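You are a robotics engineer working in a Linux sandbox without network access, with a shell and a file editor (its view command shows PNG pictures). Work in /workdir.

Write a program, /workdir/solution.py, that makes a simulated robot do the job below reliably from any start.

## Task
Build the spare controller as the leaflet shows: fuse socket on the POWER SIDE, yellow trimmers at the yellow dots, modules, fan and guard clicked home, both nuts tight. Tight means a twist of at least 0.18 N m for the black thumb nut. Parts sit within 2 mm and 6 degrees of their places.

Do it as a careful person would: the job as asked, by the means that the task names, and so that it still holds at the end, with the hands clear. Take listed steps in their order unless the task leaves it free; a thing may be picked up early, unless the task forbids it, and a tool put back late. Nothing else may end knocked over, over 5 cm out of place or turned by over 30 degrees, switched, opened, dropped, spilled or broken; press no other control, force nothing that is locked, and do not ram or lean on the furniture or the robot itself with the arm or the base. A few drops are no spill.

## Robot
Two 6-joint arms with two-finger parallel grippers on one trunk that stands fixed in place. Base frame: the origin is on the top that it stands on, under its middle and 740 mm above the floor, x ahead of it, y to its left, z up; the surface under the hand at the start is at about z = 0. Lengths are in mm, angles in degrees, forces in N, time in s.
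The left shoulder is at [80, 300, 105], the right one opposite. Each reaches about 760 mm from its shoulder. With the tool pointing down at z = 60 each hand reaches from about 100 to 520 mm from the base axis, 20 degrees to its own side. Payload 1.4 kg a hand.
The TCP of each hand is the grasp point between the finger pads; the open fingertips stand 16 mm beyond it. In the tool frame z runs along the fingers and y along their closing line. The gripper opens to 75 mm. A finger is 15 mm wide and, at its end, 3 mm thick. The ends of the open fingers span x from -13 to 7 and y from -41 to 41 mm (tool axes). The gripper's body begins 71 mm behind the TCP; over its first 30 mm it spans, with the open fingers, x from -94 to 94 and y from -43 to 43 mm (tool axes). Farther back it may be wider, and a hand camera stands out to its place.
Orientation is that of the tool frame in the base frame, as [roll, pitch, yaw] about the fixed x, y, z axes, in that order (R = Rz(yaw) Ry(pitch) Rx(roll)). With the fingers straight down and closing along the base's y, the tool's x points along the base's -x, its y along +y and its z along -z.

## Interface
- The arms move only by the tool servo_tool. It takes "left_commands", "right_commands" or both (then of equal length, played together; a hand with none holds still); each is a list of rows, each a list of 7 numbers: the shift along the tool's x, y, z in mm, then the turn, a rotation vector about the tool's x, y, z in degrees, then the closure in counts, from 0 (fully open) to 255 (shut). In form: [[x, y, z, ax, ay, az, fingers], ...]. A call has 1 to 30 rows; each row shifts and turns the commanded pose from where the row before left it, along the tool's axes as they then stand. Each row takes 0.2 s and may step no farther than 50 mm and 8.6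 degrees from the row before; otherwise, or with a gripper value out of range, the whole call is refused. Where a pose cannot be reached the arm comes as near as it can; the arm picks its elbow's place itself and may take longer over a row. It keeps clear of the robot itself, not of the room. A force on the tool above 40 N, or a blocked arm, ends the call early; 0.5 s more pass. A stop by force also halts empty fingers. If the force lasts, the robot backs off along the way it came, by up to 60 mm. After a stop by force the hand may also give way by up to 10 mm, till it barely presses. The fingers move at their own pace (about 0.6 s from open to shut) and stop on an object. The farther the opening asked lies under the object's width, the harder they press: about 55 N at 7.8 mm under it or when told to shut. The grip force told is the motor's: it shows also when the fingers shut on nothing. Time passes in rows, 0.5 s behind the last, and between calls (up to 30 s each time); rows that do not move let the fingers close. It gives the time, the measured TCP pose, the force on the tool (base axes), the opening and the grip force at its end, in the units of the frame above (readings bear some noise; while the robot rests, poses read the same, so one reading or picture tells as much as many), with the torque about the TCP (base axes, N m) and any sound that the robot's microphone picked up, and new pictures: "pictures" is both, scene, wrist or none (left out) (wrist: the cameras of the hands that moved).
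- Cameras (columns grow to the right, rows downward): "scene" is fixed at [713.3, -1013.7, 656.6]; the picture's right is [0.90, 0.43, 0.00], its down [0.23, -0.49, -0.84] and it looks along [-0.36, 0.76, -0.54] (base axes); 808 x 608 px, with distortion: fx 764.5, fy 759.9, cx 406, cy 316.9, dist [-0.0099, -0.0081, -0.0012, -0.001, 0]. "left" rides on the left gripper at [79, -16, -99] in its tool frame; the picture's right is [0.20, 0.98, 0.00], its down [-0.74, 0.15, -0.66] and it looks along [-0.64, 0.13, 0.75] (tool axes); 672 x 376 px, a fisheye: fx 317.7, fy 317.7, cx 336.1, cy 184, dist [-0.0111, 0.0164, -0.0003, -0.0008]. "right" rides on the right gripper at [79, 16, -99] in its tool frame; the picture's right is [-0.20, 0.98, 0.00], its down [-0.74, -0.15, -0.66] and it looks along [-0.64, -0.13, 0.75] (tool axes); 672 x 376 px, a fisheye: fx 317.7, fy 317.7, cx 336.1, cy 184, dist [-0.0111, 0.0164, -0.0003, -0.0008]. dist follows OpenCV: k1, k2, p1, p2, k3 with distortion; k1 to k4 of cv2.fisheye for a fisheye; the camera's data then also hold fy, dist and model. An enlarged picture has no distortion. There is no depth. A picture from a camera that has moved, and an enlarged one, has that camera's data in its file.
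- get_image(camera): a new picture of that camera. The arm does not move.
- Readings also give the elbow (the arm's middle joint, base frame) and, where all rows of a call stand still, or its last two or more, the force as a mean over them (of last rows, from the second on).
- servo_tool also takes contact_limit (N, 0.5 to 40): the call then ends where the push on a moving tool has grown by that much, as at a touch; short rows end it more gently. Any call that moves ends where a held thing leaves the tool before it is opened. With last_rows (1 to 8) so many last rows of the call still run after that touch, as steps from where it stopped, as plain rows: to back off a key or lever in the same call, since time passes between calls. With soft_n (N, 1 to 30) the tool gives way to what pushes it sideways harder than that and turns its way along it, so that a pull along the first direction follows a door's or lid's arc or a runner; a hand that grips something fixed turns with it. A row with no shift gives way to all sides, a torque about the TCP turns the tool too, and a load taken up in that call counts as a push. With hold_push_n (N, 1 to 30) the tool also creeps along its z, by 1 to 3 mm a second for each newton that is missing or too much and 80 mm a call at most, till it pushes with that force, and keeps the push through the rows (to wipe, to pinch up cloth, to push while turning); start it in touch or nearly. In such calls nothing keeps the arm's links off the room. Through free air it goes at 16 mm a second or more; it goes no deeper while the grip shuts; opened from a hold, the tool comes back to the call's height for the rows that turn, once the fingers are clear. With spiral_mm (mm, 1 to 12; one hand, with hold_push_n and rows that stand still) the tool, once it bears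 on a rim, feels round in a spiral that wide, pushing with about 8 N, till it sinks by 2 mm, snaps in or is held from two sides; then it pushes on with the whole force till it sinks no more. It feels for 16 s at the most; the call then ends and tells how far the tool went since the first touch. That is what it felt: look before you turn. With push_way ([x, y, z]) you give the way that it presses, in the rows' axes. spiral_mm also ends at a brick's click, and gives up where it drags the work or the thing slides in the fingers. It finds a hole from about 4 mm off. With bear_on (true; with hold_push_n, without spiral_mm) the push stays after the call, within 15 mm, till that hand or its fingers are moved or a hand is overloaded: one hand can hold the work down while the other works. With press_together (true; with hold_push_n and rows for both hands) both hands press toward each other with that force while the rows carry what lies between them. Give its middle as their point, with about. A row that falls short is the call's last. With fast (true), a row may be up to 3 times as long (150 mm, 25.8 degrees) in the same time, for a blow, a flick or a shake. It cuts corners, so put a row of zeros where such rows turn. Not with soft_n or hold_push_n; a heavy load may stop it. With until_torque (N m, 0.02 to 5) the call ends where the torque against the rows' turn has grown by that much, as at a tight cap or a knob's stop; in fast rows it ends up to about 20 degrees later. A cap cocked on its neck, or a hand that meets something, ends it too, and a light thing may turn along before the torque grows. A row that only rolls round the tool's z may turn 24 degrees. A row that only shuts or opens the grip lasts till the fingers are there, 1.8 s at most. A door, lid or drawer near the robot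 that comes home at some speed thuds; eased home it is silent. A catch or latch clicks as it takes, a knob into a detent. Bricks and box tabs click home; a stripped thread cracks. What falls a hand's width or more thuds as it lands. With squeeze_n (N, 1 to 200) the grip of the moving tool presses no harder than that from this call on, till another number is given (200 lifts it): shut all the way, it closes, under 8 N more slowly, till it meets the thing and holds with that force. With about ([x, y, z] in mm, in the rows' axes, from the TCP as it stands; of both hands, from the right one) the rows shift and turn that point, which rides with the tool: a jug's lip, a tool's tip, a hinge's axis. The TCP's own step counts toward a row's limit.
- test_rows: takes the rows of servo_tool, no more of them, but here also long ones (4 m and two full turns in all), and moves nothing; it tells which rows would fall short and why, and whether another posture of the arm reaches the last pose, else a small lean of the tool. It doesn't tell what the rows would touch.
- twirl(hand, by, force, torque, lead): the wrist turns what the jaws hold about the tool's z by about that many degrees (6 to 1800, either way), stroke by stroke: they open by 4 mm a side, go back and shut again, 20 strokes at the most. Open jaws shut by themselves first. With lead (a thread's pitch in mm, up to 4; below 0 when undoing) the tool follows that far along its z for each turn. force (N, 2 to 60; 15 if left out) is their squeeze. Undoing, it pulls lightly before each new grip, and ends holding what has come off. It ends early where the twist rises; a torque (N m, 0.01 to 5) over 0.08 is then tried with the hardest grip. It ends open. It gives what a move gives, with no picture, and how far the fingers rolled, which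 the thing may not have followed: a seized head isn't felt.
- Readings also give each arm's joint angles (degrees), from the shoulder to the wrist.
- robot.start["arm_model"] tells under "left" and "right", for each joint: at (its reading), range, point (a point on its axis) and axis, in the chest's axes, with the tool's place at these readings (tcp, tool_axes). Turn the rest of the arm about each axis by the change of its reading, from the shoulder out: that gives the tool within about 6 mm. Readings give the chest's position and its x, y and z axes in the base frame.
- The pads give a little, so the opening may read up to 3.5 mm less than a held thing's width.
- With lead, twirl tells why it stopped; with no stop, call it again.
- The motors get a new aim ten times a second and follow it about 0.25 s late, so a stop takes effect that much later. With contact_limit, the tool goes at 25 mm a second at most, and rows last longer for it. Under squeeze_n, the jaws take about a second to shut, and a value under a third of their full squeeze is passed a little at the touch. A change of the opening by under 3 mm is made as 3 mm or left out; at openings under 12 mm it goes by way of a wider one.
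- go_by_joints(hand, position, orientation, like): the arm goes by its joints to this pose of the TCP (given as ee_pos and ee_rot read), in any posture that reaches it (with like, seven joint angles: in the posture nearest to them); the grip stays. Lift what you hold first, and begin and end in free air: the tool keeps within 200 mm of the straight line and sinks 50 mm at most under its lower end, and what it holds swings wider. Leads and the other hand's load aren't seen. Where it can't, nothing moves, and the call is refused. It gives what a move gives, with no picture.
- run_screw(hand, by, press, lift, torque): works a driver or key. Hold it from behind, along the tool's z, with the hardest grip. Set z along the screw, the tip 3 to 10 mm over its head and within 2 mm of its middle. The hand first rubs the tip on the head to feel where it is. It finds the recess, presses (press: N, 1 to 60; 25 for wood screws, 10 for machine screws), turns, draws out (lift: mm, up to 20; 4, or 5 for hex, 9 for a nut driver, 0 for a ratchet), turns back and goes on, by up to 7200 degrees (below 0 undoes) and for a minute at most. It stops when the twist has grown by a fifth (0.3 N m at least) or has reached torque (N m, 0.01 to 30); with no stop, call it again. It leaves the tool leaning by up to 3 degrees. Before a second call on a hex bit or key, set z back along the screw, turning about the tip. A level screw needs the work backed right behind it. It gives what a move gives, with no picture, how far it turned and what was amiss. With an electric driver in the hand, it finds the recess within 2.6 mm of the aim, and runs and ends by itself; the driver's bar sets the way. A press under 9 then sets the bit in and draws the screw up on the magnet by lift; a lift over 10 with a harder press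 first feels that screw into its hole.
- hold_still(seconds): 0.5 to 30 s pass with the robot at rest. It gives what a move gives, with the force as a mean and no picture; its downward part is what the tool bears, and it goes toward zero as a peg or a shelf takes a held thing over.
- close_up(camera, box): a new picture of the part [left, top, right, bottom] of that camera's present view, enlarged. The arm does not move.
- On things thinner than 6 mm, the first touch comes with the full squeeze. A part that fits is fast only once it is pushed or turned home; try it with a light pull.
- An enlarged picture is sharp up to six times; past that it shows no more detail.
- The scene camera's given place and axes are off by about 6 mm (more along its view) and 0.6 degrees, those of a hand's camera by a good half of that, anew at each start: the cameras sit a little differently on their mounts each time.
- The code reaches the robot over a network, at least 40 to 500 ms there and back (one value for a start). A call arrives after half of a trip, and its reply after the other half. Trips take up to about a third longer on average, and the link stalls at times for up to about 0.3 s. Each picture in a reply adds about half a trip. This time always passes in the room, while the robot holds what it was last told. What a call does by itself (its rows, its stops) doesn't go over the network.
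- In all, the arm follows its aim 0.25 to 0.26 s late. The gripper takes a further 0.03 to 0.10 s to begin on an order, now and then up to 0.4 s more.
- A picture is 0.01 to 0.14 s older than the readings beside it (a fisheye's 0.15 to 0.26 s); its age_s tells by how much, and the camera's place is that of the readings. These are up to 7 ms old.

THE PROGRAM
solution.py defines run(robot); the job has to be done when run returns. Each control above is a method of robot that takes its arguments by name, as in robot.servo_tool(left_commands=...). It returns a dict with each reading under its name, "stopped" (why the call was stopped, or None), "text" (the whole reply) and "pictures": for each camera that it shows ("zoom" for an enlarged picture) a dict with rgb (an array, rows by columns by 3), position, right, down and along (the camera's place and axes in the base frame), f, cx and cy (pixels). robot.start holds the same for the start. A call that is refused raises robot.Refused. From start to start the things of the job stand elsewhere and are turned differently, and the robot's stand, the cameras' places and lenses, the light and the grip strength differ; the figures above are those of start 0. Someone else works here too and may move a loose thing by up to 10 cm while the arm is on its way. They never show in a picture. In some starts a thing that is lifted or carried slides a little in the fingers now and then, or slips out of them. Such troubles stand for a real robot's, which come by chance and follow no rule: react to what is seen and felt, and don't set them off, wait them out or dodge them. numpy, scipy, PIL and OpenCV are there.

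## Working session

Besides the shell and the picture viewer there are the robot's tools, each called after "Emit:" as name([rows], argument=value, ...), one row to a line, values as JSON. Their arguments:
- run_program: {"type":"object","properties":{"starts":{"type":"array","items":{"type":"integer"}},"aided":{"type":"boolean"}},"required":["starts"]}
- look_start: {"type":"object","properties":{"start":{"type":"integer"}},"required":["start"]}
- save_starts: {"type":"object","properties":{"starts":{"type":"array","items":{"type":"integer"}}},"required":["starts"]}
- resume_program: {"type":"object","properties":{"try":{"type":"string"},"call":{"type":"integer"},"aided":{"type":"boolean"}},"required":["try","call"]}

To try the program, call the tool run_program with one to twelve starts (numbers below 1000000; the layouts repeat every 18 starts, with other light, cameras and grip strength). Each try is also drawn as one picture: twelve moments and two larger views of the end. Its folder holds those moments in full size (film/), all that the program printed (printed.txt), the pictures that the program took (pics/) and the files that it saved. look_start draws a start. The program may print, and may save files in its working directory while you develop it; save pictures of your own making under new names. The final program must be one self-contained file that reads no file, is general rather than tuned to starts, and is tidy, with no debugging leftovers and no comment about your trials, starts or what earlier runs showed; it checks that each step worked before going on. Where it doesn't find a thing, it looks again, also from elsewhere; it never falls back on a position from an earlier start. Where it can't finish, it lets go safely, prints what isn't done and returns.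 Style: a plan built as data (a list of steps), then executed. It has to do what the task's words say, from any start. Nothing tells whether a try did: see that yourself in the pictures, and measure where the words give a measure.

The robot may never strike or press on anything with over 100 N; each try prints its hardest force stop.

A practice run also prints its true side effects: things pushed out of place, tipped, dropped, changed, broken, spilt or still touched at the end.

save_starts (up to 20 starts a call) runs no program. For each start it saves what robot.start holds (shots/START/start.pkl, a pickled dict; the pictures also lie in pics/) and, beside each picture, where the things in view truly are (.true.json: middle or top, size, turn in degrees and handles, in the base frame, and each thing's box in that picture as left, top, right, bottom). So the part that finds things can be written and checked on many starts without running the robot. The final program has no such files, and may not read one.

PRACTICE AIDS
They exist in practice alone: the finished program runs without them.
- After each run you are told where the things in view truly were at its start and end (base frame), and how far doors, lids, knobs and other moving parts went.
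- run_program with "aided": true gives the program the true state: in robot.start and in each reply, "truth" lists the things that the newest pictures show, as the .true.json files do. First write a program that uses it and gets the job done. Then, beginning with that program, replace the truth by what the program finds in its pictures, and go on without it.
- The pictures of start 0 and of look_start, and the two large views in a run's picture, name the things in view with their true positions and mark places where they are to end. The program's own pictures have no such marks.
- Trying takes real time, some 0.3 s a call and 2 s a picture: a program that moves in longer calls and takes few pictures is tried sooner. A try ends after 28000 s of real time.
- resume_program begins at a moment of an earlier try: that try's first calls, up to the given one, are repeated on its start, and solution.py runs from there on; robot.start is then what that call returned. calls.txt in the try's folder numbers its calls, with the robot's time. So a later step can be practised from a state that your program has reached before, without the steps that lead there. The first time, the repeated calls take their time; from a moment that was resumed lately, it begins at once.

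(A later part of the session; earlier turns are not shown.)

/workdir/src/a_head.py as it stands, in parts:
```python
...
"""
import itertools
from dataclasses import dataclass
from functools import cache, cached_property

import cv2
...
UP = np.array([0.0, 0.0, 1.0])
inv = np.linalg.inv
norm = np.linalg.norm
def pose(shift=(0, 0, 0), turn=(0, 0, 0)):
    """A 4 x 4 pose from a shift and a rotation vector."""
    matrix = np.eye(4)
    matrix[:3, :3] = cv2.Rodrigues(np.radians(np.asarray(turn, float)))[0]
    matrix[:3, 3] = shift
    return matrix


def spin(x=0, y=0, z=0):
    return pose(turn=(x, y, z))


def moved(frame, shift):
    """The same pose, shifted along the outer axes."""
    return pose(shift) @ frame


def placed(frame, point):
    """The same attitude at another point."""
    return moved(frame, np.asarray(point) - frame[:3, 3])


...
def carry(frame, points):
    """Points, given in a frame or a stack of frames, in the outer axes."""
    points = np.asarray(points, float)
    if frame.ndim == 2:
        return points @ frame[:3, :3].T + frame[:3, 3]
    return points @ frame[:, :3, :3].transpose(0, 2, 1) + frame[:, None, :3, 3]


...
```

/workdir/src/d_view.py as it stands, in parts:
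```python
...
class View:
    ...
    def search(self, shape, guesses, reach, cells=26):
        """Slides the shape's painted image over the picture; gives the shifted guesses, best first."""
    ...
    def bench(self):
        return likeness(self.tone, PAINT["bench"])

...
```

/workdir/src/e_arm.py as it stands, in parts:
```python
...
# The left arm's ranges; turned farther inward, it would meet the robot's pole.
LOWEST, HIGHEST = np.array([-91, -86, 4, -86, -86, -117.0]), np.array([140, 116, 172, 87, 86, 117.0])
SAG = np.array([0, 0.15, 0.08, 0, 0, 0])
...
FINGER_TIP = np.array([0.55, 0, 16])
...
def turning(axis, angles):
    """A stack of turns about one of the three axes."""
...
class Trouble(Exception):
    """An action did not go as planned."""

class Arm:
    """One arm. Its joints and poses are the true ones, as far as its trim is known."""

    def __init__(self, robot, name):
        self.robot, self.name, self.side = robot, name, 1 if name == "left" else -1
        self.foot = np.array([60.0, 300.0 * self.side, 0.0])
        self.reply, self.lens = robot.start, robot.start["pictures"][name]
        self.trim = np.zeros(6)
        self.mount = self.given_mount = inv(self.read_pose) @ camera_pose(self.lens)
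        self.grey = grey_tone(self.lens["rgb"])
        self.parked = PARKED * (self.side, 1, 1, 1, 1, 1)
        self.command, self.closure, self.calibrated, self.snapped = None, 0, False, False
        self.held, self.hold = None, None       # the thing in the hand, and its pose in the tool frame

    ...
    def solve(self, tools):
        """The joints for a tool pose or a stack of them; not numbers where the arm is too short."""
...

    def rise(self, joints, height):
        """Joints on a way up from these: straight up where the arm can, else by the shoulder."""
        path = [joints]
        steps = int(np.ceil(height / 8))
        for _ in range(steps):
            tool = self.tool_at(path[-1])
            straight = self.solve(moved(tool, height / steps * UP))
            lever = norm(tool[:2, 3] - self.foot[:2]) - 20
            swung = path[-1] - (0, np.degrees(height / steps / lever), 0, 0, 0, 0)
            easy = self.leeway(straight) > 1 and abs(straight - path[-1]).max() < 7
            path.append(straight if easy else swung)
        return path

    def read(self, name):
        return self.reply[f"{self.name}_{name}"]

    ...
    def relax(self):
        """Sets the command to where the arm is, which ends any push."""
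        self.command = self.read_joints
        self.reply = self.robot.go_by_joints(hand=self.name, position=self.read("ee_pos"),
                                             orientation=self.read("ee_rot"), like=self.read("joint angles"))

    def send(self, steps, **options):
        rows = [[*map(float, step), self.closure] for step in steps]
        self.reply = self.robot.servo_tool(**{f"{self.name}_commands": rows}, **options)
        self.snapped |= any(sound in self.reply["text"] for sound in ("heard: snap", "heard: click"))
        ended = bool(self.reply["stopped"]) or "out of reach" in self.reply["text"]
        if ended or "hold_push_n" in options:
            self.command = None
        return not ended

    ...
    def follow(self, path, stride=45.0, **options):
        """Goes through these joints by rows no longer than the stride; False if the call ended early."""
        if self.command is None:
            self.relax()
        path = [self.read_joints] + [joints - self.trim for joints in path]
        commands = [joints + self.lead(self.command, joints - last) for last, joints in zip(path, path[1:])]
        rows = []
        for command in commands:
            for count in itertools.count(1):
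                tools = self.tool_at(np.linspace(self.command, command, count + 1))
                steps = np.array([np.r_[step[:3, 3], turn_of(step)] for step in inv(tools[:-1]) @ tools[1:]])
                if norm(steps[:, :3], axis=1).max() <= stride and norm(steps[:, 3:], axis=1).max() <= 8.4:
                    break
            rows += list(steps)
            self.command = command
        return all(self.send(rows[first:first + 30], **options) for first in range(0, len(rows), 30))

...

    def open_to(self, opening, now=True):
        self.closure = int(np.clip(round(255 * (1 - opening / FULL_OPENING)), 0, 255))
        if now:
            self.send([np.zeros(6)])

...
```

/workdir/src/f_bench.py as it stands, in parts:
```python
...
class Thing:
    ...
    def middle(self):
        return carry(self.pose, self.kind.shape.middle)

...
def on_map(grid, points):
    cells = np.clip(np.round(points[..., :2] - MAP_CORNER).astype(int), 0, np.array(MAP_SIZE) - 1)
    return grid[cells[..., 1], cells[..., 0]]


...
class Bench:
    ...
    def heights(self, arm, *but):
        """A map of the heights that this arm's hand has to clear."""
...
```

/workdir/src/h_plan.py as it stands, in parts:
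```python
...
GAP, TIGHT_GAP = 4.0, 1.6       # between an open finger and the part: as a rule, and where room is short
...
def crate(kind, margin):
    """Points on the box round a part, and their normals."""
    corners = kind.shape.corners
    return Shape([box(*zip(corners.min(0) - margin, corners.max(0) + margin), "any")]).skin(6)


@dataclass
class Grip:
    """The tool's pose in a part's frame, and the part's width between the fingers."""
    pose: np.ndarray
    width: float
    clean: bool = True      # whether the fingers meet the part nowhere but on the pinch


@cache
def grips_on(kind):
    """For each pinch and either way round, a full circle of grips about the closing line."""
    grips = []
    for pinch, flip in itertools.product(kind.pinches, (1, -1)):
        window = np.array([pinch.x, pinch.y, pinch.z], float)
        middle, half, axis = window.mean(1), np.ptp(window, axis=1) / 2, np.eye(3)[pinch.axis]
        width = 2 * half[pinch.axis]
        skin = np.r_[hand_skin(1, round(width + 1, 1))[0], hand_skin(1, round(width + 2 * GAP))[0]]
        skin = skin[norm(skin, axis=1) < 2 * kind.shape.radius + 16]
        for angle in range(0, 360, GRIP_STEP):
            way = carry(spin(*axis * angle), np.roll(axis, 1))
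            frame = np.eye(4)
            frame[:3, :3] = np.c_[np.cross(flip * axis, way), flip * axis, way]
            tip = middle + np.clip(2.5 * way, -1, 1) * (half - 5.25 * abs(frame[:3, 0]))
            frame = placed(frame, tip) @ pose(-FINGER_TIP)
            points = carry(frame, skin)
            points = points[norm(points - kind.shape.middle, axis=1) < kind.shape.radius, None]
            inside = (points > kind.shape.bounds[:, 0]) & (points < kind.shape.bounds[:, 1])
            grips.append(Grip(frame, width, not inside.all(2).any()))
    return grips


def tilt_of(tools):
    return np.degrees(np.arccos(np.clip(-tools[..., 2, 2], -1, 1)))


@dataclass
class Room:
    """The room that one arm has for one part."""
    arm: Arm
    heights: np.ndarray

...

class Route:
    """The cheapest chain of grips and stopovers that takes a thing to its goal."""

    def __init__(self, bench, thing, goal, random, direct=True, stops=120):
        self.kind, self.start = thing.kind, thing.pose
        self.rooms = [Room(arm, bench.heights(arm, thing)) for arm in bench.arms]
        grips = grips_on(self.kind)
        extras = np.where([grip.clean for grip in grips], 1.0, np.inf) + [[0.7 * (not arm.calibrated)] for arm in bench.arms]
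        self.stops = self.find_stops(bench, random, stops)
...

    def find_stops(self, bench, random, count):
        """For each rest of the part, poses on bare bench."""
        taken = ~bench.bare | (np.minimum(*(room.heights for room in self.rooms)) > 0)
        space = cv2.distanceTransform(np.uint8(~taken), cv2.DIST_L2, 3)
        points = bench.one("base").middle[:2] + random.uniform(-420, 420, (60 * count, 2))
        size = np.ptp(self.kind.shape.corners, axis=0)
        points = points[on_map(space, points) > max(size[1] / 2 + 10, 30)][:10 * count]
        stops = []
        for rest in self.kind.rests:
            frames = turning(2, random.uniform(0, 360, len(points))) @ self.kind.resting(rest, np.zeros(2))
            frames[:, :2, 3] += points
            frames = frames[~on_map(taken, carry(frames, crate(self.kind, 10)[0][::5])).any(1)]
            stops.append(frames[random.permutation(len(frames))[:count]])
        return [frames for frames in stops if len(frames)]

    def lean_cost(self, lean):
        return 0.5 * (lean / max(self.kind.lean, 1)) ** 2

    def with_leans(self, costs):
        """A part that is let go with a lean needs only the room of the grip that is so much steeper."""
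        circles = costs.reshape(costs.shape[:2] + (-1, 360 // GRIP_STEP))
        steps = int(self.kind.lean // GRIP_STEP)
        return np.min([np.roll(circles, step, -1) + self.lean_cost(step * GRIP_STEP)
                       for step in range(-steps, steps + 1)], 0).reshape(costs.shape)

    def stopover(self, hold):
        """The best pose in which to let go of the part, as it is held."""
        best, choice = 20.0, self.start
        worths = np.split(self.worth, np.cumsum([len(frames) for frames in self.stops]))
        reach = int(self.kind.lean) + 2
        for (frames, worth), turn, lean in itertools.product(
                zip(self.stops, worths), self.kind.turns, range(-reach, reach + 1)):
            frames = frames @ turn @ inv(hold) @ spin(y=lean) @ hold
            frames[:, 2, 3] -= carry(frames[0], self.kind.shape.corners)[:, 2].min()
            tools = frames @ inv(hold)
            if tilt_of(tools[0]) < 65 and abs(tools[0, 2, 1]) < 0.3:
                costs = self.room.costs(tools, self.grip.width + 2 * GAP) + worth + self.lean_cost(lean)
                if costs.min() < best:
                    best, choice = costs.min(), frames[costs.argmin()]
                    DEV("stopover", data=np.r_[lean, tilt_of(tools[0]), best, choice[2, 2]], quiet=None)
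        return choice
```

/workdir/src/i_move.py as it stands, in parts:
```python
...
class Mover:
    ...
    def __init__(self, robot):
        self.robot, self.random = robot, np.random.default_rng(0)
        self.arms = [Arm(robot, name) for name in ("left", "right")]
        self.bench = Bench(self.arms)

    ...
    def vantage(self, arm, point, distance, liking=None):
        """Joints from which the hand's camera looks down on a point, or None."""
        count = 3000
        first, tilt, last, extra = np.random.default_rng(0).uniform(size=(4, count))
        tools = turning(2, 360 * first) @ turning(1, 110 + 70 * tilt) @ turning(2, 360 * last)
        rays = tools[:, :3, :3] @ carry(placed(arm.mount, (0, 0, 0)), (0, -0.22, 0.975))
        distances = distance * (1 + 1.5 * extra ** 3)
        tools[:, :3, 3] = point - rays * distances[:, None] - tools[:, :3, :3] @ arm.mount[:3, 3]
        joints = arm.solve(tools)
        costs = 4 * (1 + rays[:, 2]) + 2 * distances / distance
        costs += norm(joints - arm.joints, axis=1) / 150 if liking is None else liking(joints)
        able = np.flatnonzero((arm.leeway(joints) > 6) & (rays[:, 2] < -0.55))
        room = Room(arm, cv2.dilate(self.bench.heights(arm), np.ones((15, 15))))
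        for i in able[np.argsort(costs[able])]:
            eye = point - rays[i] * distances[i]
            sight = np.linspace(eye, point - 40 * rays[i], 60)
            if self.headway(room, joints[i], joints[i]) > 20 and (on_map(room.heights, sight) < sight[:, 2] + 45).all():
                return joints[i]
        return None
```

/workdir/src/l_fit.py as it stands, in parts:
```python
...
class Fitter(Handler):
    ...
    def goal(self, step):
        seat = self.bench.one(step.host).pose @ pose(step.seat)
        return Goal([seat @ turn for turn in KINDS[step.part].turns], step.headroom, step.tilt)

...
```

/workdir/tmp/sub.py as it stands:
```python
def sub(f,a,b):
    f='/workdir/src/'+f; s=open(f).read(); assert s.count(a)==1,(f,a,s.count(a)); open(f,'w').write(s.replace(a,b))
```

```bash
cd /workdir; cp -r src tmp/src_before_ctx5; python3 - <<'E'
import sys; sys.path.insert(0,'tmp')
from sub import sub
sub('a_head.py','import itertools\n','import itertools\nimport re\nfrom contextlib import suppress\n')
# ---- arm
sub('e_arm.py','np.array([-91, -86, 4, -86, -86, -117.0])','np.array([-91, -86, 23, -86, -86, -117.0])')
sub('e_arm.py','''class Arm:
    """One arm.''','''class Link:
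    """Passes calls on to the robot, and notes whether it hears a part click home."""

    def __init__(self, robot):
        self.robot, self.start, self.clicked = robot, robot.start, False

    def __getattr__(self, control):
        def call(**arguments):
            try:
                reply = getattr(self.robot, control)(**arguments)
            except self.robot.Refused as refusal:
                raise Trouble(f"{control} was refused: {refusal}") from refusal
            self.clicked |= bool(re.search("heard:.*(snap|click)", reply["text"]))
            return reply
        return call


class Arm:
    """One arm.''')
sub('e_arm.py','self.command, self.closure, self.calibrated, self.snapped = None, 0, False, False','self.command, self.closure, self.calibrated = None, 0, False')
sub('e_arm.py','''        self.snapped |= any(sound in self.reply["text"] for sound in ("heard: snap", "heard: click"))
''','')
sub('e_arm.py','''        if self.command is None:
            self.relax()
        path =''','''        if not np.isfinite(path).all():
            raise Trouble(f"the {self.name} arm is too short")
        if self.command is None:
            self.relax()
        path =''')
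sub('e_arm.py','''    def open_to(self''','''    def bear_down(self, force, shift=(0, 0, 0), **options):
        """Pushes straight down with a force, and meanwhile goes by a shift in the base's axes."""
        axes = self.tool[:3, :3]
        self.send([np.r_[np.divide(shift, 8) @ axes, 0, 0, 0]] * 8,
                  hold_push_n=force, push_way=(-UP @ axes).tolist(), **options)

    def open_to(self''')
sub('e_arm.py','''    def rise(self, joints, height):''','''    def above(self, tool, height):
        """Joints so far above a tool pose."""
        return self.rise(self.solve(tool), height)[-1]

    def rise(self, joints, height):''')
# ---- plan
s=open('src/h_plan.py').read()
a=s.index('class Route:'); b=s.index('    def find_stops')
s=s[:a]+'''@dataclass
class Pick:
    """How a part is to be taken hold of."""
    room: Room
    grip: Grip
    gap: float
    approach: np.ndarray    # the tool's pose in the part's frame before the fingers shut


@dataclass
class Drag:
    """How a part is to be drawn along by a fingertip on its top."""
    arm: Arm
    approach: np.ndarray
    shift: np.ndarray


def fingertip_on(point, attitudes):
    """Tool poses with the lowest edge of the shut fingers on a point."""
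    edges = FINGER_TIP + (5.25, 2.8, 0) * np.clip(-3 * attitudes[..., 2, :3], -1, 1)
    tools = attitudes.copy()
    tools[..., :3, 3] = point - (attitudes[..., :3, :3] @ edges[..., None])[..., 0]
    return tools


def any_attitudes(random, count, tilt):
    """Tool attitudes that lean no farther than this."""
    first, lean, last = random.uniform(size=(3, count))
    return turning(2, 360 * first) @ turning(1, 180 - tilt * lean) @ turning(2, 360 * last)


class Route:
    """The cheapest chain of grips and stopovers that takes a thing to its goal."""

    def __init__(self, bench, thing, goal, random, direct=True, stops=120):
        self.thing, self.kind, self.random, self.grips = thing, thing.kind, random, grips_on(thing.kind)
        self.rooms = [Room(arm, bench.heights(arm, thing)) for arm in bench.arms]
        extras = np.where([grip.clean for grip in self.grips], 1.0, np.inf)
        extras = extras + [[0.7 * (not arm.calibrated)] for arm in bench.arms]
        self.stops = self.find_stops(bench, stops)
        tables = [self.table(frames) for frames in self.stops]
        picks = np.concatenate(tables) + extras
        drops = np.concatenate([self.with_leans(tables[0])] + tables[1:])
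        places = np.concatenate(self.stops)[:, :2, 3]
        detours = sum(norm(places - end[:2, 3], axis=1) for end in (thing.pose, goal.poses[0])) / 2000
        values = finals = np.array([goal.costs(room, self.grips).min(0) for room in self.rooms])
        for _ in range(3):
            self.worth = np.minimum((picks + values).min((1, 2)), np.inf if direct else 9) + detours
            firsts = (drops + self.worth[:, None, None]).min(0)
            values = np.minimum(firsts, finals)
        self.values = (values if direct else firsts) + extras      # the cost from each arm and grip on

    def table(self, frames, gap=GAP):
        return np.stack([room.table(frames, self.grips, gap) for room in self.rooms], 1)

    def pick(self, whim):
        """The best first grip, or None. A whim lets chance have a say in the choice."""
        thing, best, choice = self.thing, np.inf, None
        values = self.values + whim * self.random.uniform(size=(2, len(self.grips) // 10)).repeat(10, 1)
        for skew, gap, extra in ((0, GAP, 0), (0, TIGHT_GAP, 0.6), (15, 6, 1), (-15, 6, 1), (30, 8, 2), (-30, 8, 2)):
            if values.min() + extra < best:
                frame = pose(thing.middle) @ spin(z=skew) @ pose(-thing.middle) @ thing.pose
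                totals = self.table(frame[None], gap)[0] + values + extra
                arm, number = np.unravel_index(totals.argmin(), totals.shape)
                if totals.min() < best:
                    grip = self.grips[number]
                    best, choice = totals.min(), Pick(self.rooms[arm], grip, gap, inv(thing.pose) @ frame @ grip.pose)
                    DEV("pick cost", data=best, quiet=None)
        return choice

    def drag(self):
        """The best way to draw the part to where it can be taken hold of, or None."""
        thing, count = self.thing, 120
        shifts = turning(2, self.random.uniform(0, 360, count))[:, :3, 0] * self.random.uniform(20, 90, (count, 1))
        frames = np.array([moved(thing.pose, shift) for shift in shifts])
        body = carry(thing.pose, crate(self.kind, -3)[0])
        swept = body + np.linspace(0.3, 1.1, 9)[:, None, None] * shifts[:, None, None]
        bumps = (on_map(np.minimum(*(room.heights for room in self.rooms)), swept) > thing.foot + 2).mean((1, 2))
        costs = (self.table(frames) + self.values).min((1, 2)) + 30 * bumps
        top = carry(thing.pose, self.kind.shape.corners)[:, 2].max()
        attitudes = any_attitudes(self.random, 1500, 62)
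        for number in np.argsort(costs)[:min(12, np.isfinite(costs).sum())]:
            shift, options = shifts[number], []
            point = np.r_[thing.middle[:2], top] + shift / norm(shift) * max(0.7 * self.kind.shape.radius - 10, 0)
            tools = fingertip_on(point, attitudes)
            for room in self.rooms:
                cost = sum(room.costs(moved(tools, share * shift), 0) for share in (0, 0.5, 1))
                options.append((cost.min() + (not room.arm.calibrated), room.arm, tools[cost.argmin()]))
            cost, arm, tool = min(options, key=lambda option: option[0])
            if cost < np.inf:
                return Drag(arm, inv(thing.pose) @ tool, shift)
        return None

'''+s[b:]
s=s.replace('def find_stops(self, bench, random, count):\n        """For each rest of the part, poses on bare bench."""\n','def find_stops(self, bench, count):\n        """For each rest of the part, poses on bare bench."""\n        random = self.random\n')
s=s.replace('''    def stopover(self, hold):
        """The best pose in which to let go of the part, as it is held."""
        best, choice = 20.0, self.start
''','''    def stopover(self, pick):
        """The best pose in which to let go of the part, as it is held."""
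        hold, best, choice = pick.room.arm.hold, np.inf, None
''')
s=s.replace("costs = self.room.costs(tools, self.grip.width + 2 * GAP) + worth + self.lean_cost(lean)","costs = pick.room.costs(tools, pick.grip.width + 2 * GAP) + np.minimum(worth, 12) + self.lean_cost(lean)")
open('src/h_plan.py','w').write(s)
sub('i_move.py','''        self.robot, self.random = robot, np.random.default_rng(0)
        self.arms = [Arm(robot, name) for name in ("left", "right")]''','''        self.robot, self.random = Link(robot), np.random.default_rng(0)
        self.arms = [Arm(self.robot, name) for name in ("left", "right")]''')
sub('i_move.py','''        count = 3000
        first, tilt, last, extra = np.random.default_rng(0).uniform(size=(4, count))
        tools = turning(2, 360 * first) @ turning(1, 110 + 70 * tilt) @ turning(2, 360 * last)
        rays = tools[:, :3, :3] @ carry(placed(arm.mount, (0, 0, 0)), (0, -0.22, 0.975))
        distances = distance * (1 + 1.5 * extra ** 3)
''','''        tools = any_attitudes(self.random, 3000, 70)
        rays = tools[:, :3, :3] @ carry(placed(arm.mount, (0, 0, 0)), (0, -0.22, 0.975))
        distances = distance * (1 + 1.5 * self.random.uniform(size=len(tools)) ** 3)
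''')
E
```

```text
(no output)
```

```bash
cd /workdir; ls; ls src dev tmp | head -150; wc -l src/*.py
```

```text
dev
pics
runs
shots
solution.py
src
start0
tmp
dev:
__pycache__
ba.py
ba2.py
fit1.py
kin.py
lib.py
models.py
rec.py
sv.py
xlib.py

src:
a_head.py
b_shape.py
c_parts.py
d_view.py
e_arm.py
f_bench.py
g_calibration.py
h_plan.py
i_move.py
j_look.py
k_handle.py
l_fit.py
m_job.py

tmp:
a.png
b.png
b1.py
b2.py
b3.py
b4.py
ba_base.pkl
ba_board.pkl
ba_driver.pkl
ba_fan.pkl
ba_fuse.pkl
ba_guard.pkl
ba_hood.pkl
ba_nut.pkl
ba_term.pkl
bench100.pkl
bench101.pkl
bench103.pkl
bench104.pkl
bench105.pkl
bench106.pkl
bench107.pkl
bench108.pkl
bench109.pkl
bench110.pkl
bench111.pkl
bench112.pkl
bench113.pkl
bench115.pkl
bench116.pkl
bench117.pkl
c1.py
c2.py
c3.py
cmp.py
d_view_old.py
e1.py
f1.py
f2.py
fit1.pkl
k1.py
k2.py
k3.py
kin0.py
lv.py
m0.png
m1.png
m2.png
map100.png
map101.png
map103.png
map104.png
map105.png
map106.png
map107.png
map108.png
map109.png
map110.png
map111.png
map112.png
map113.png
map115.png
map116.png
map117.png
mm.py
mont.py
n1.py
o1
o1.txt
o2
o2.txt
p1.py
plotL.py
q1.py
q2.py
q3.py
q4.py
q5.py
q6.py
r2.py
r3.py
rect.py
ref.pkl
src_before_ctx5
sub.py
t1.py
t10.py
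t11.py
t2.py
t3.py
t4.pkl
t4.py
t5.py
t6.py
t7.pkl
t7.py
t8.py
t9.py
v1.py
z1.py
z2.py
z3.py
z4.py
z5.py
   80 src/a_head.py
  147 src/b_shape.py
  144 src/c_parts.py
  360 src/d_view.py
  259 src/e_arm.py
  170 src/f_bench.py
   32 src/g_calibration.py
  246 src/h_plan.py
   77 src/i_move.py
  184 src/j_look.py
   82 src/k_handle.py
  115 src/l_fit.py
   67 src/m_job.py
 1963 total
```

```bash
cd /workdir; cat src/a_*.py src/b_*.py src/c_*.py
```

```text
"""Builds the spare controller as its leaflet shows.

Every part is found by fitting a model of it to the pictures. A planner chains grasps and
stopovers until a part can be set on its seat from above. Lengths are in mm, angles in degrees.
"""
import itertools
import re
from contextlib import suppress
from dataclasses import dataclass
from functools import cache, cached_property

import cv2
import numpy as np
from scipy.optimize import least_squares
from scipy.spatial.transform import Rotation

# ---------------------------------------------------------------- poses

UP = np.array([0.0, 0.0, 1.0])
inv = np.linalg.inv
norm = np.linalg.norm


def pose(shift=(0, 0, 0), turn=(0, 0, 0)):
    """A 4 x 4 pose from a shift and a rotation vector."""
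    matrix = np.eye(4)
    matrix[:3, :3] = cv2.Rodrigues(np.radians(np.asarray(turn, float)))[0]
    matrix[:3, 3] = shift
    return matrix


def spin(x=0, y=0, z=0):
    return pose(turn=(x, y, z))


def moved(frame, shift):
    """The same pose, shifted along the outer axes."""
    return pose(shift) @ frame


def placed(frame, point):
    """The same attitude at another point."""
    return moved(frame, np.asarray(point) - frame[:3, 3])


def turn_of(frame):
    return np.degrees(Rotation.from_matrix(frame[:3, :3]).as_rotvec())


def heading(vector):
    return np.degrees(np.arctan2(vector[1], vector[0]))


def angle_between(a, b):
    return np.degrees(np.arctan2(norm(np.cross(a, b)), np.dot(a, b)))


def carry(frame, points):
    """Points, given in a frame or a stack of frames, in the outer axes."""
    points = np.asarray(points, float)
    if frame.ndim == 2:
        return points @ frame[:3, :3].T + frame[:3, 3]
    return points @ frame[:, :3, :3].transpose(0, 2, 1) + frame[:, None, :3, 3]


def offset(frame, target):
    """Shift and turn, in the outer axes, that take a frame to a target."""
    return np.r_[target[:3, 3] - frame[:3, 3], turn_of(target @ inv(frame))]


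def nudged(frame, step):
    """The inverse of offset."""
    return placed(spin(*step[3:]) @ frame, frame[:3, 3] + step[:3])


def aligning(a, b):
    """The least turn that lays direction a along direction b."""
    axis = np.cross(a, b)
    return spin(*axis / (norm(axis) + 1e-12) * angle_between(a, b))


# ---------------------------------------------------------------- shapes

# Each paint's hue and its spread, and the ranges of its saturation and of its brightness over the bench's.
PAINTS = {
    "bench": (-50, 2, 0.22, 0.42, -0.8, 0.1),
    "wood": (-68, 2, 0.22, 0.5, 0.33, 1.2),
    "paper": (-60, 10, 0.03, 0.17, -0.1, 1.5),
    "black": (-40, 15, -0.12, 0.14, -3.0, -0.3),
    "metal": (-40, 10, -0.1, 0.12, -0.6, 1.5),
    "white": (-40, 10, -0.05, 0.08, 0.0, 1.5),
    "blue": (154, 4, 0.3, 0.7, -0.7, 0.7),
    "board": (212, 3, 0.25, 1.2, -1.2, 0.4),
    "green": (226, 9, 0.45, 1.4, -1.2, 0.5),
    "red": (-8, 4, 0.55, 1.6, -1.2, 0.5),
    "purple": (53, 7, 0.28, 1.1, -1.4, 0.6),
    "navy": (123, 6, 0.3, 1.1, -1.2, 0.6),
    "yellow": (-79, 3, 0.55, 1.5, -0.8, 0.7),
    "any": (0, 1e3, -9, 9, -9, 9),
    "other": (0, 1e3, -9, 9, -9, 9),
}
PAINT = {name: number for number, name in enumerate(PAINTS)}
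ANY = PAINT["any"]


@dataclass
class Solid:
    """A convex body between two outlines, each counter-clockwise as seen from the top."""
    foot: np.ndarray
    top: np.ndarray
    paint: str
    rounding: float = 0.0


def prism(outline, z, paint, rounding=0.0):
    foot, top = (np.c_[outline, np.full(len(outline), height)] for height in z)
    return Solid(foot, top, paint, rounding)


def span(half, middle=0.0):
    return middle - half, middle + half


def box(x, y, z, paint, rounding=0.0):
    return prism([(x[0], y[0]), (x[1], y[0]), (x[1], y[1]), (x[0], y[1])], z, paint, rounding)


def rod(x, y, radius, z, paint, sides=12, start=0.0):
    angles = np.radians(start + np.arange(sides) * 360 / sides)
    return prism(np.c_[x + radius * np.cos(angles), y + radius * np.sin(angles)], z, paint)


def dot(x, y, radius, z, paint, sides=12):
    """A round mark or hole in a face at height z."""
    return rod(x, y, radius, (z - 0.05, z + 0.02), paint, sides)


def walls(x, y, thick, z, paint):
    return [box(x, (y[0], y[0] + thick), z, paint), box(x, (y[1] - thick, y[1]), z, paint),
            box((x[0], x[0] + thick), y, z, paint), box((x[1] - thick, x[1]), y, z, paint)]


def shifted(frame, solid):
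    return Solid(carry(frame, solid.foot), carry(frame, solid.top), solid.paint)


class Shape:
    """Painted convex solids, with their faces as planes and their edges as segments."""

    def __init__(self, solids):
        self.solids = solids
        normals, points, paints, first, edges, sides, rounding = [], [], [], [], [], [], []
        for solid in solids:
            count, start = len(solid.foot), len(normals)
            first.append(start)
            for i in range(count):
                j = (i + 1) % count
                normals.append(np.cross(solid.top[j] - solid.foot[i], solid.top[i] - solid.foot[j]))
                points.append((solid.top[i] + solid.top[j] + solid.foot[i] + solid.foot[j]) / 4)
                edges += [(solid.foot[i], solid.foot[j]), (solid.top[i], solid.top[j]),
                          (solid.foot[j], solid.top[j])]
                sides += [(start + i, start + count), (start + i, start + count + 1),
                          (start + i, start + j)]
            for ring, sign in ((solid.foot, -1), (solid.top, 1)):
                normals.append(sign * np.cross(ring, np.roll(ring, -1, 0)).sum(0))
                points.append(ring.mean(0))
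            paints += [PAINT[solid.paint]] * (count + 2)
            rounding += [solid.rounding] * 3 * count
        self.normals = np.array(normals) / norm(normals, axis=1)[:, None]
        self.levels = (self.normals * points).sum(1)
        self.paints, self.first = np.array(paints), np.array(first + [len(normals)])
        self.edges, self.sides, self.rounding = np.array(edges), np.array(sides), np.array(rounding)
        corners = [np.r_[solid.foot, solid.top] for solid in solids]
        self.bounds = np.array([(points.min(0), points.max(0)) for points in corners])
        self.corners = np.concatenate(corners)
        self.middle = (self.corners.min(0) + self.corners.max(0)) / 2
        self.radius = norm(self.corners - self.middle, axis=1).max()

    def cast(self, eye, rays):
        """For unit rays from the eye: how far each goes, and the face that it meets (or -1)."""
        depth, face = np.full(len(rays), np.inf), np.full(len(rays), -1)
        middles = self.bounds.mean(1) - eye
        reach = (middles ** 2).sum(1) - (np.ptp(self.bounds, axis=1) ** 2).sum(1) / 4
        near = (middles @ rays.T) ** 2 >= reach[:, None]
        gaps = self.levels - self.normals @ eye
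        for start, end, aimed in zip(self.first, self.first[1:], near):
            aimed = np.flatnonzero(aimed)
            slope = rays[aimed] @ self.normals[start:end].T + 1e-12
            cut = gaps[start:end] / slope
            entries = np.where(slope < 0, cut, -np.inf)
            entry = entries.max(1)
            hit = (entry < np.where(slope > 0, cut, np.inf).min(1)) & (entry > 0)
            hit &= entry < depth[aimed]
            depth[aimed[hit]], face[aimed[hit]] = entry[hit], start + entries[hit].argmax(1)
        return depth, face

    def skin(self, pitch):
        """Points no farther apart than the pitch all over the faces, and the normal at each."""
        points, faces = [], []
        for solid, first in zip(self.solids, self.first):
            count = len(solid.foot)
            for i in range(count):
                j = (i + 1) % count
                patches = [(i, solid.foot[i], solid.foot[j], solid.top[i], solid.top[j])]
                if i < count // 2 - 1:
                    patches += [(count + k, ring[i], ring[j], ring[-1 - i], ring[-1 - j])
                                for k, ring in enumerate((solid.foot, solid.top))]
                for face, a, b, c, d in patches:
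                    u, v = (np.linspace(0, 1, int(np.ceil(norm(sides, axis=1).max() / pitch)) + 1)[:, None]
                            for sides in ([b - a, d - c], [c - a, d - b]))
                    near, far = a + u * (b - a), c + u * (d - c)
                    points += list((near + v[:, None] * (far - near)).reshape(-1, 3))
                    faces += [first + face] * len(u) * len(v)
        return np.array(points), self.normals[faces]

    def edge_points(self, edge, share, eye):
        """Points along edges, where their rounding shows them to the eye."""
        start, end = self.edges[edge, 0], self.edges[edge, 1]
        points = start + (end - start) * share[:, None]
        normals = self.normals[self.sides[edge]]
        outward = normals.sum(1)
        across = np.cross(end - start, points - eye)
        across *= np.sign((across * outward).sum(1))[:, None]
        facing = (normals * (eye - points)[:, None]).sum(2) > 0
        shown = np.where(facing.all(1)[:, None], outward, across)
        shown /= norm(shown, axis=1)[:, None] + 1e-9
        return points + self.rounding[edge, None] * (shown - outward)


# ---------------------------------------------------------------- the kit

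STUD_X, STUD_TOP, RIM, POST_TOP, BOARD_TOP, SOCKET_TOP, HOOD_TOP = 68, 66, 15.5, 9.6, 1.6, 8.2, 34.7
DRIVER_SOCKETS = [(26 * column, 27) for column in range(-2, 3)]
RADIO_SOCKET, TERMINAL_SOCKET, FUSE_SOCKET = (46, -32), (0, -35), (-46, -33)


def socket(middle, half_x, half_y, paint="black"):
    return walls(span(half_x + 2.64, middle[0]), span(half_y + 2.62, middle[1]), 2.23,
                 (BOARD_TOP, SOCKET_TOP), paint)


def both(x):
    return -x, x


BASE = Shape([
    box(span(83), span(53), (0, 3), "blue"), *walls(span(83), span(53), 3, (0, RIM), "blue"),
    box(span(105), span(12), (0, 3.2), "blue"),
    *[rod(x, y, 5, (3, POST_TOP), "blue") for x in (-70, 0, 70) for y in both(40)],
    *[rod(x, 0, 4.6, (3, 6.2), "metal") for x in both(95)],
    *[rod(x, 0, 2.45, z, paint, 8) for x in both(STUD_X)
      for z, paint in (((3, 55), "any"), ((55, STUD_TOP), "metal"))]])
BOARD = Shape([
    box(span(78), span(48), (0, BOARD_TOP), "board"),
    *[wall for middle in DRIVER_SOCKETS for wall in socket(middle, 6, 8.5)],
    *socket(RADIO_SOCKET, 9, 6), *socket(TERMINAL_SOCKET, 10, 4, "green"), *socket(FUSE_SOCKET, 8, 2),
    *[dot(x, 10.9, 2.7, BOARD_TOP, "yellow", 8) for x, _ in DRIVER_SOCKETS],
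    *[dot(x, 0, 3.2, BOARD_TOP, "any") for x in both(STUD_X)],
    box(span(7, 38), span(7, -7), (BOARD_TOP, 2.8), "black"),
    *[rod(x, -8, 3.5, z, paint) for x in (-34, -46)
      for z, paint in (((BOARD_TOP, 9.4), "black"), ((9.4, 9.6), "metal"))],
    box(span(15), span(6.9, -8), (BOARD_TOP, 3.6), "metal"),
    *[box(span(0.78, x), span(6.9, -8), (BOARD_TOP, 19.4), "metal") for x in np.linspace(-14.25, 14.25, 7)]])
DRIVER = Shape([
    box(span(6.1), span(8.5), (0, 9), "black", 0.6), box(span(8.1), span(11.05), (9, 11), "purple", 0.2),
    box(span(6.95), span(7.08, 3), (11, 14), "metal"),
    *[box(span(0.75, x), span(7.08, 3), (11, 24.1), "metal") for x in np.linspace(-6.2, 6.2, 5)],
    box(span(3.55), span(2.6, -8), (11, 14.9), "yellow", 0.5)])
RADIO = Shape([
    box(span(9), span(6), (0, 9), "black", 1.0), box(span(12.5), span(8), (9, 11.1), "navy", 0.3),
    box(span(9), span(6.2), (11.1, 20.1), "metal", 0.8)])
TERMINAL = Shape([
    box(span(10), span(4), (0, 7.7), "green", 1.0), box(span(11), span(6.5), (7.7, 21.7), "green", 1.0),
    *[rod(x, 0, 1.75, (21.7, 22.2), "any", 8) for x in (-7.5, -2.5, 2.5, 7.5)]])
FUSE = Shape([box(span(8), span(2.05), (0, 7.7), "red", 0.7), box(span(9.5), span(3.5), (7.7, 20.7), "red", 0.7)])
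HOOD = Shape([
    box(span(83), span(53), (0, HOOD_TOP), "blue"), *walls(span(28.3), span(28.3), 2.9, (HOOD_TOP, 44.4), "blue"),
    dot(0, 0, 22, HOOD_TOP, "black", 24), *[dot(x, 0, 3.3, HOOD_TOP, "any") for x in both(STUD_X)]])
FAN = Shape([
    prism([(-22, -25), (22, -25), (25, -22), (25, 22), (22, 25), (-22, 25), (-25, 22), (-25, -22)],
          (0, 19.2), "black"), dot(0, 0, 9.2, 19.2, "white", 16)])
GUARD = Shape([
    box(span(28), span(28), (0, 9.5), "white"),
    *[box(span(4.37, 11.22 * x), span(4.37, 11.22 * y), (9.45, 9.52), "any")
      for x, y in itertools.product((-1.5, -0.5, 0.5, 1.5), repeat=2)]])
LOBE = np.array([(10.82, -4.48), (13.2, -1), (13.2, 1), (10.82, 4.48)])
NUT = Shape([
    *[shifted(spin(z=turn), prism(np.r_[LOBE, -LOBE], (3.9, 14.8), "black")) for turn in np.arange(22.5, 180, 45)],
    rod(0, 0, 6, (0, 3.9), "any", 8), dot(0, 0, 4.3, 14.8, "metal"), dot(0, 0, 2.8, 14.83, "any")])
TRAY, RAIL = (Shape([box(span(x), span(y), (0, 11.9), "any"), box(span(x), span(y), (11.9, 12), "wood")])
              for x, y in ((95, 55), (45, 6)))
LEAFLET = Shape([shifted(spin(x=63), box(span(210), (0, 297), (-2, 0), "paper"))])
# The room that the leaflet's stand and the wall behind it take up.
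BACKDROP = Shape([box(span(210), (10 * step, 195), (0, 20 * step + 15), "other") for step in range(14)]
                 + [box(span(3000), (200, 600), (0, 1000), "other")])


@dataclass
class Pinch:
    """Where the fingers may close on a part: their axis, and the box that the fingertips keep to."""
    axis: int
    x: tuple
    y: tuple
    z: tuple


@dataclass(eq=False)
class Kind:
    """A kind of part. Its frame stands at the middle of its underside, as it is when fitted."""
    name: str
    shape: Shape
    key: str                # the paint by which it is spotted
    symmetry: int = 1       # how often it looks the same in a full turn
    count: int = 1
    pinches: tuple = ()
    lying: tuple = ()       # how else than upright it may be laid down
    fallen: tuple = ()      # how else it may come to rest
    lean: float = 0.0       # how far from upright it may be let go, and still stand
    floor: float = None     # the height at which other things may lie in it or on it

    @property
    def rests(self):
        return [np.eye(4), *self.lying]

    @property
    def turns(self):
        return [spin(z=360 * step / self.symmetry) for step in range(self.symmetry)]

    def resting(self, attitude, point, level=0.0):
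        """Its pose in this attitude, with its middle over a point and its foot on a level."""
        frame = placed(attitude, (0, 0, 0))
        middle, corners = carry(frame, self.shape.middle), carry(frame, self.shape.corners)
        return moved(frame, (*(point[:2] - middle[:2]), level - corners[:, 2].min()))

    def attitudes(self, step):
        """Every way in which it may rest, turned in such steps."""
        return [spin(z=yaw) @ rest for number, rest in enumerate([*self.rests, *self.fallen])
                for yaw in np.arange(0, 360 / (1 if number else self.symmetry), step)]

    def apart(self, a, b):
        """The angle between two of its poses, as far as they can be told apart."""
        return min(norm(turn_of(inv(a) @ b @ turn)) for turn in self.turns)


ON_FLANK, ON_END_OR_HEAD = (spin(x=90),), (spin(y=90), spin(x=180))
KINDS = {kind.name: kind for kind in [
    Kind("base", BASE, "blue", 2, floor=3),
    Kind("leaflet", LEAFLET, "paper"),
    Kind("tray", TRAY, "wood", 2, floor=8),
    Kind("rail", RAIL, "wood", 2, count=2),
    Kind("board", BOARD, "board", floor=BOARD_TOP, pinches=(
        Pinch(0, span(15), span(6, -8), (4.5, 19)), Pinch(1, span(6), span(6.9, -8), (4.5, 19)))),
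    Kind("driver", DRIVER, "purple", count=5, lying=(spin(y=94), spin(y=-94)),
         fallen=(spin(x=94), spin(x=-94), spin(x=180)), lean=10, pinches=(
        Pinch(0, span(7), span(5.5, 3), (13, 24)), Pinch(1, span(4.5), span(7.1, 3), (16.5, 27)),
        Pinch(1, span(5), span(11), (4, 16)), Pinch(2, span(4.5), span(5.5, 3), (0, 24.1)))),
    Kind("radio", RADIO, "navy", 2, lying=ON_FLANK, fallen=ON_END_OR_HEAD, lean=8, pinches=(
        Pinch(0, span(9), span(4.5), (12.8, 23)), Pinch(1, span(5.5), span(6.2), (12.8, 22)),
        Pinch(0, span(12.5), span(5), (4, 16)), Pinch(2, span(5.5), span(4.5), (0, 20.1)))),
    Kind("terminal block", TERMINAL, "green", 2, lying=ON_FLANK, fallen=ON_END_OR_HEAD, lean=6, pinches=(
        Pinch(0, span(11), span(4), (11, 20)), Pinch(1, span(5.5), span(6.5), (10.5, 20)),
        Pinch(2, span(5.5), span(4), (0, 22)))),
    Kind("fuse", FUSE, "red", 2, lying=ON_FLANK, fallen=ON_END_OR_HEAD, lean=6, pinches=(
        Pinch(0, span(9.5), span(2.3), (10.5, 19)), Pinch(1, span(5.5), span(3.5), (10, 19)),
        Pinch(2, span(5.5), span(2.3), (0, 20.7)))),
    Kind("hood", HOOD, "blue", 2, floor=HOOD_TOP, pinches=(
        Pinch(0, span(28.3), span(9), (36.5, 44)), Pinch(1, span(9), span(28.3), (36.5, 44)))),
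    Kind("fan", FAN, "black", 4, pinches=(Pinch(0, span(25), span(9), (11.5, 19)),)),
    Kind("guard", GUARD, "white", 4, pinches=(Pinch(0, span(28), span(9), (2, 9.5)),)),
    Kind("nut", NUT, "black", 8, count=2, pinches=(Pinch(0, span(12.4), span(6), (4, 14)),)),
]}
```

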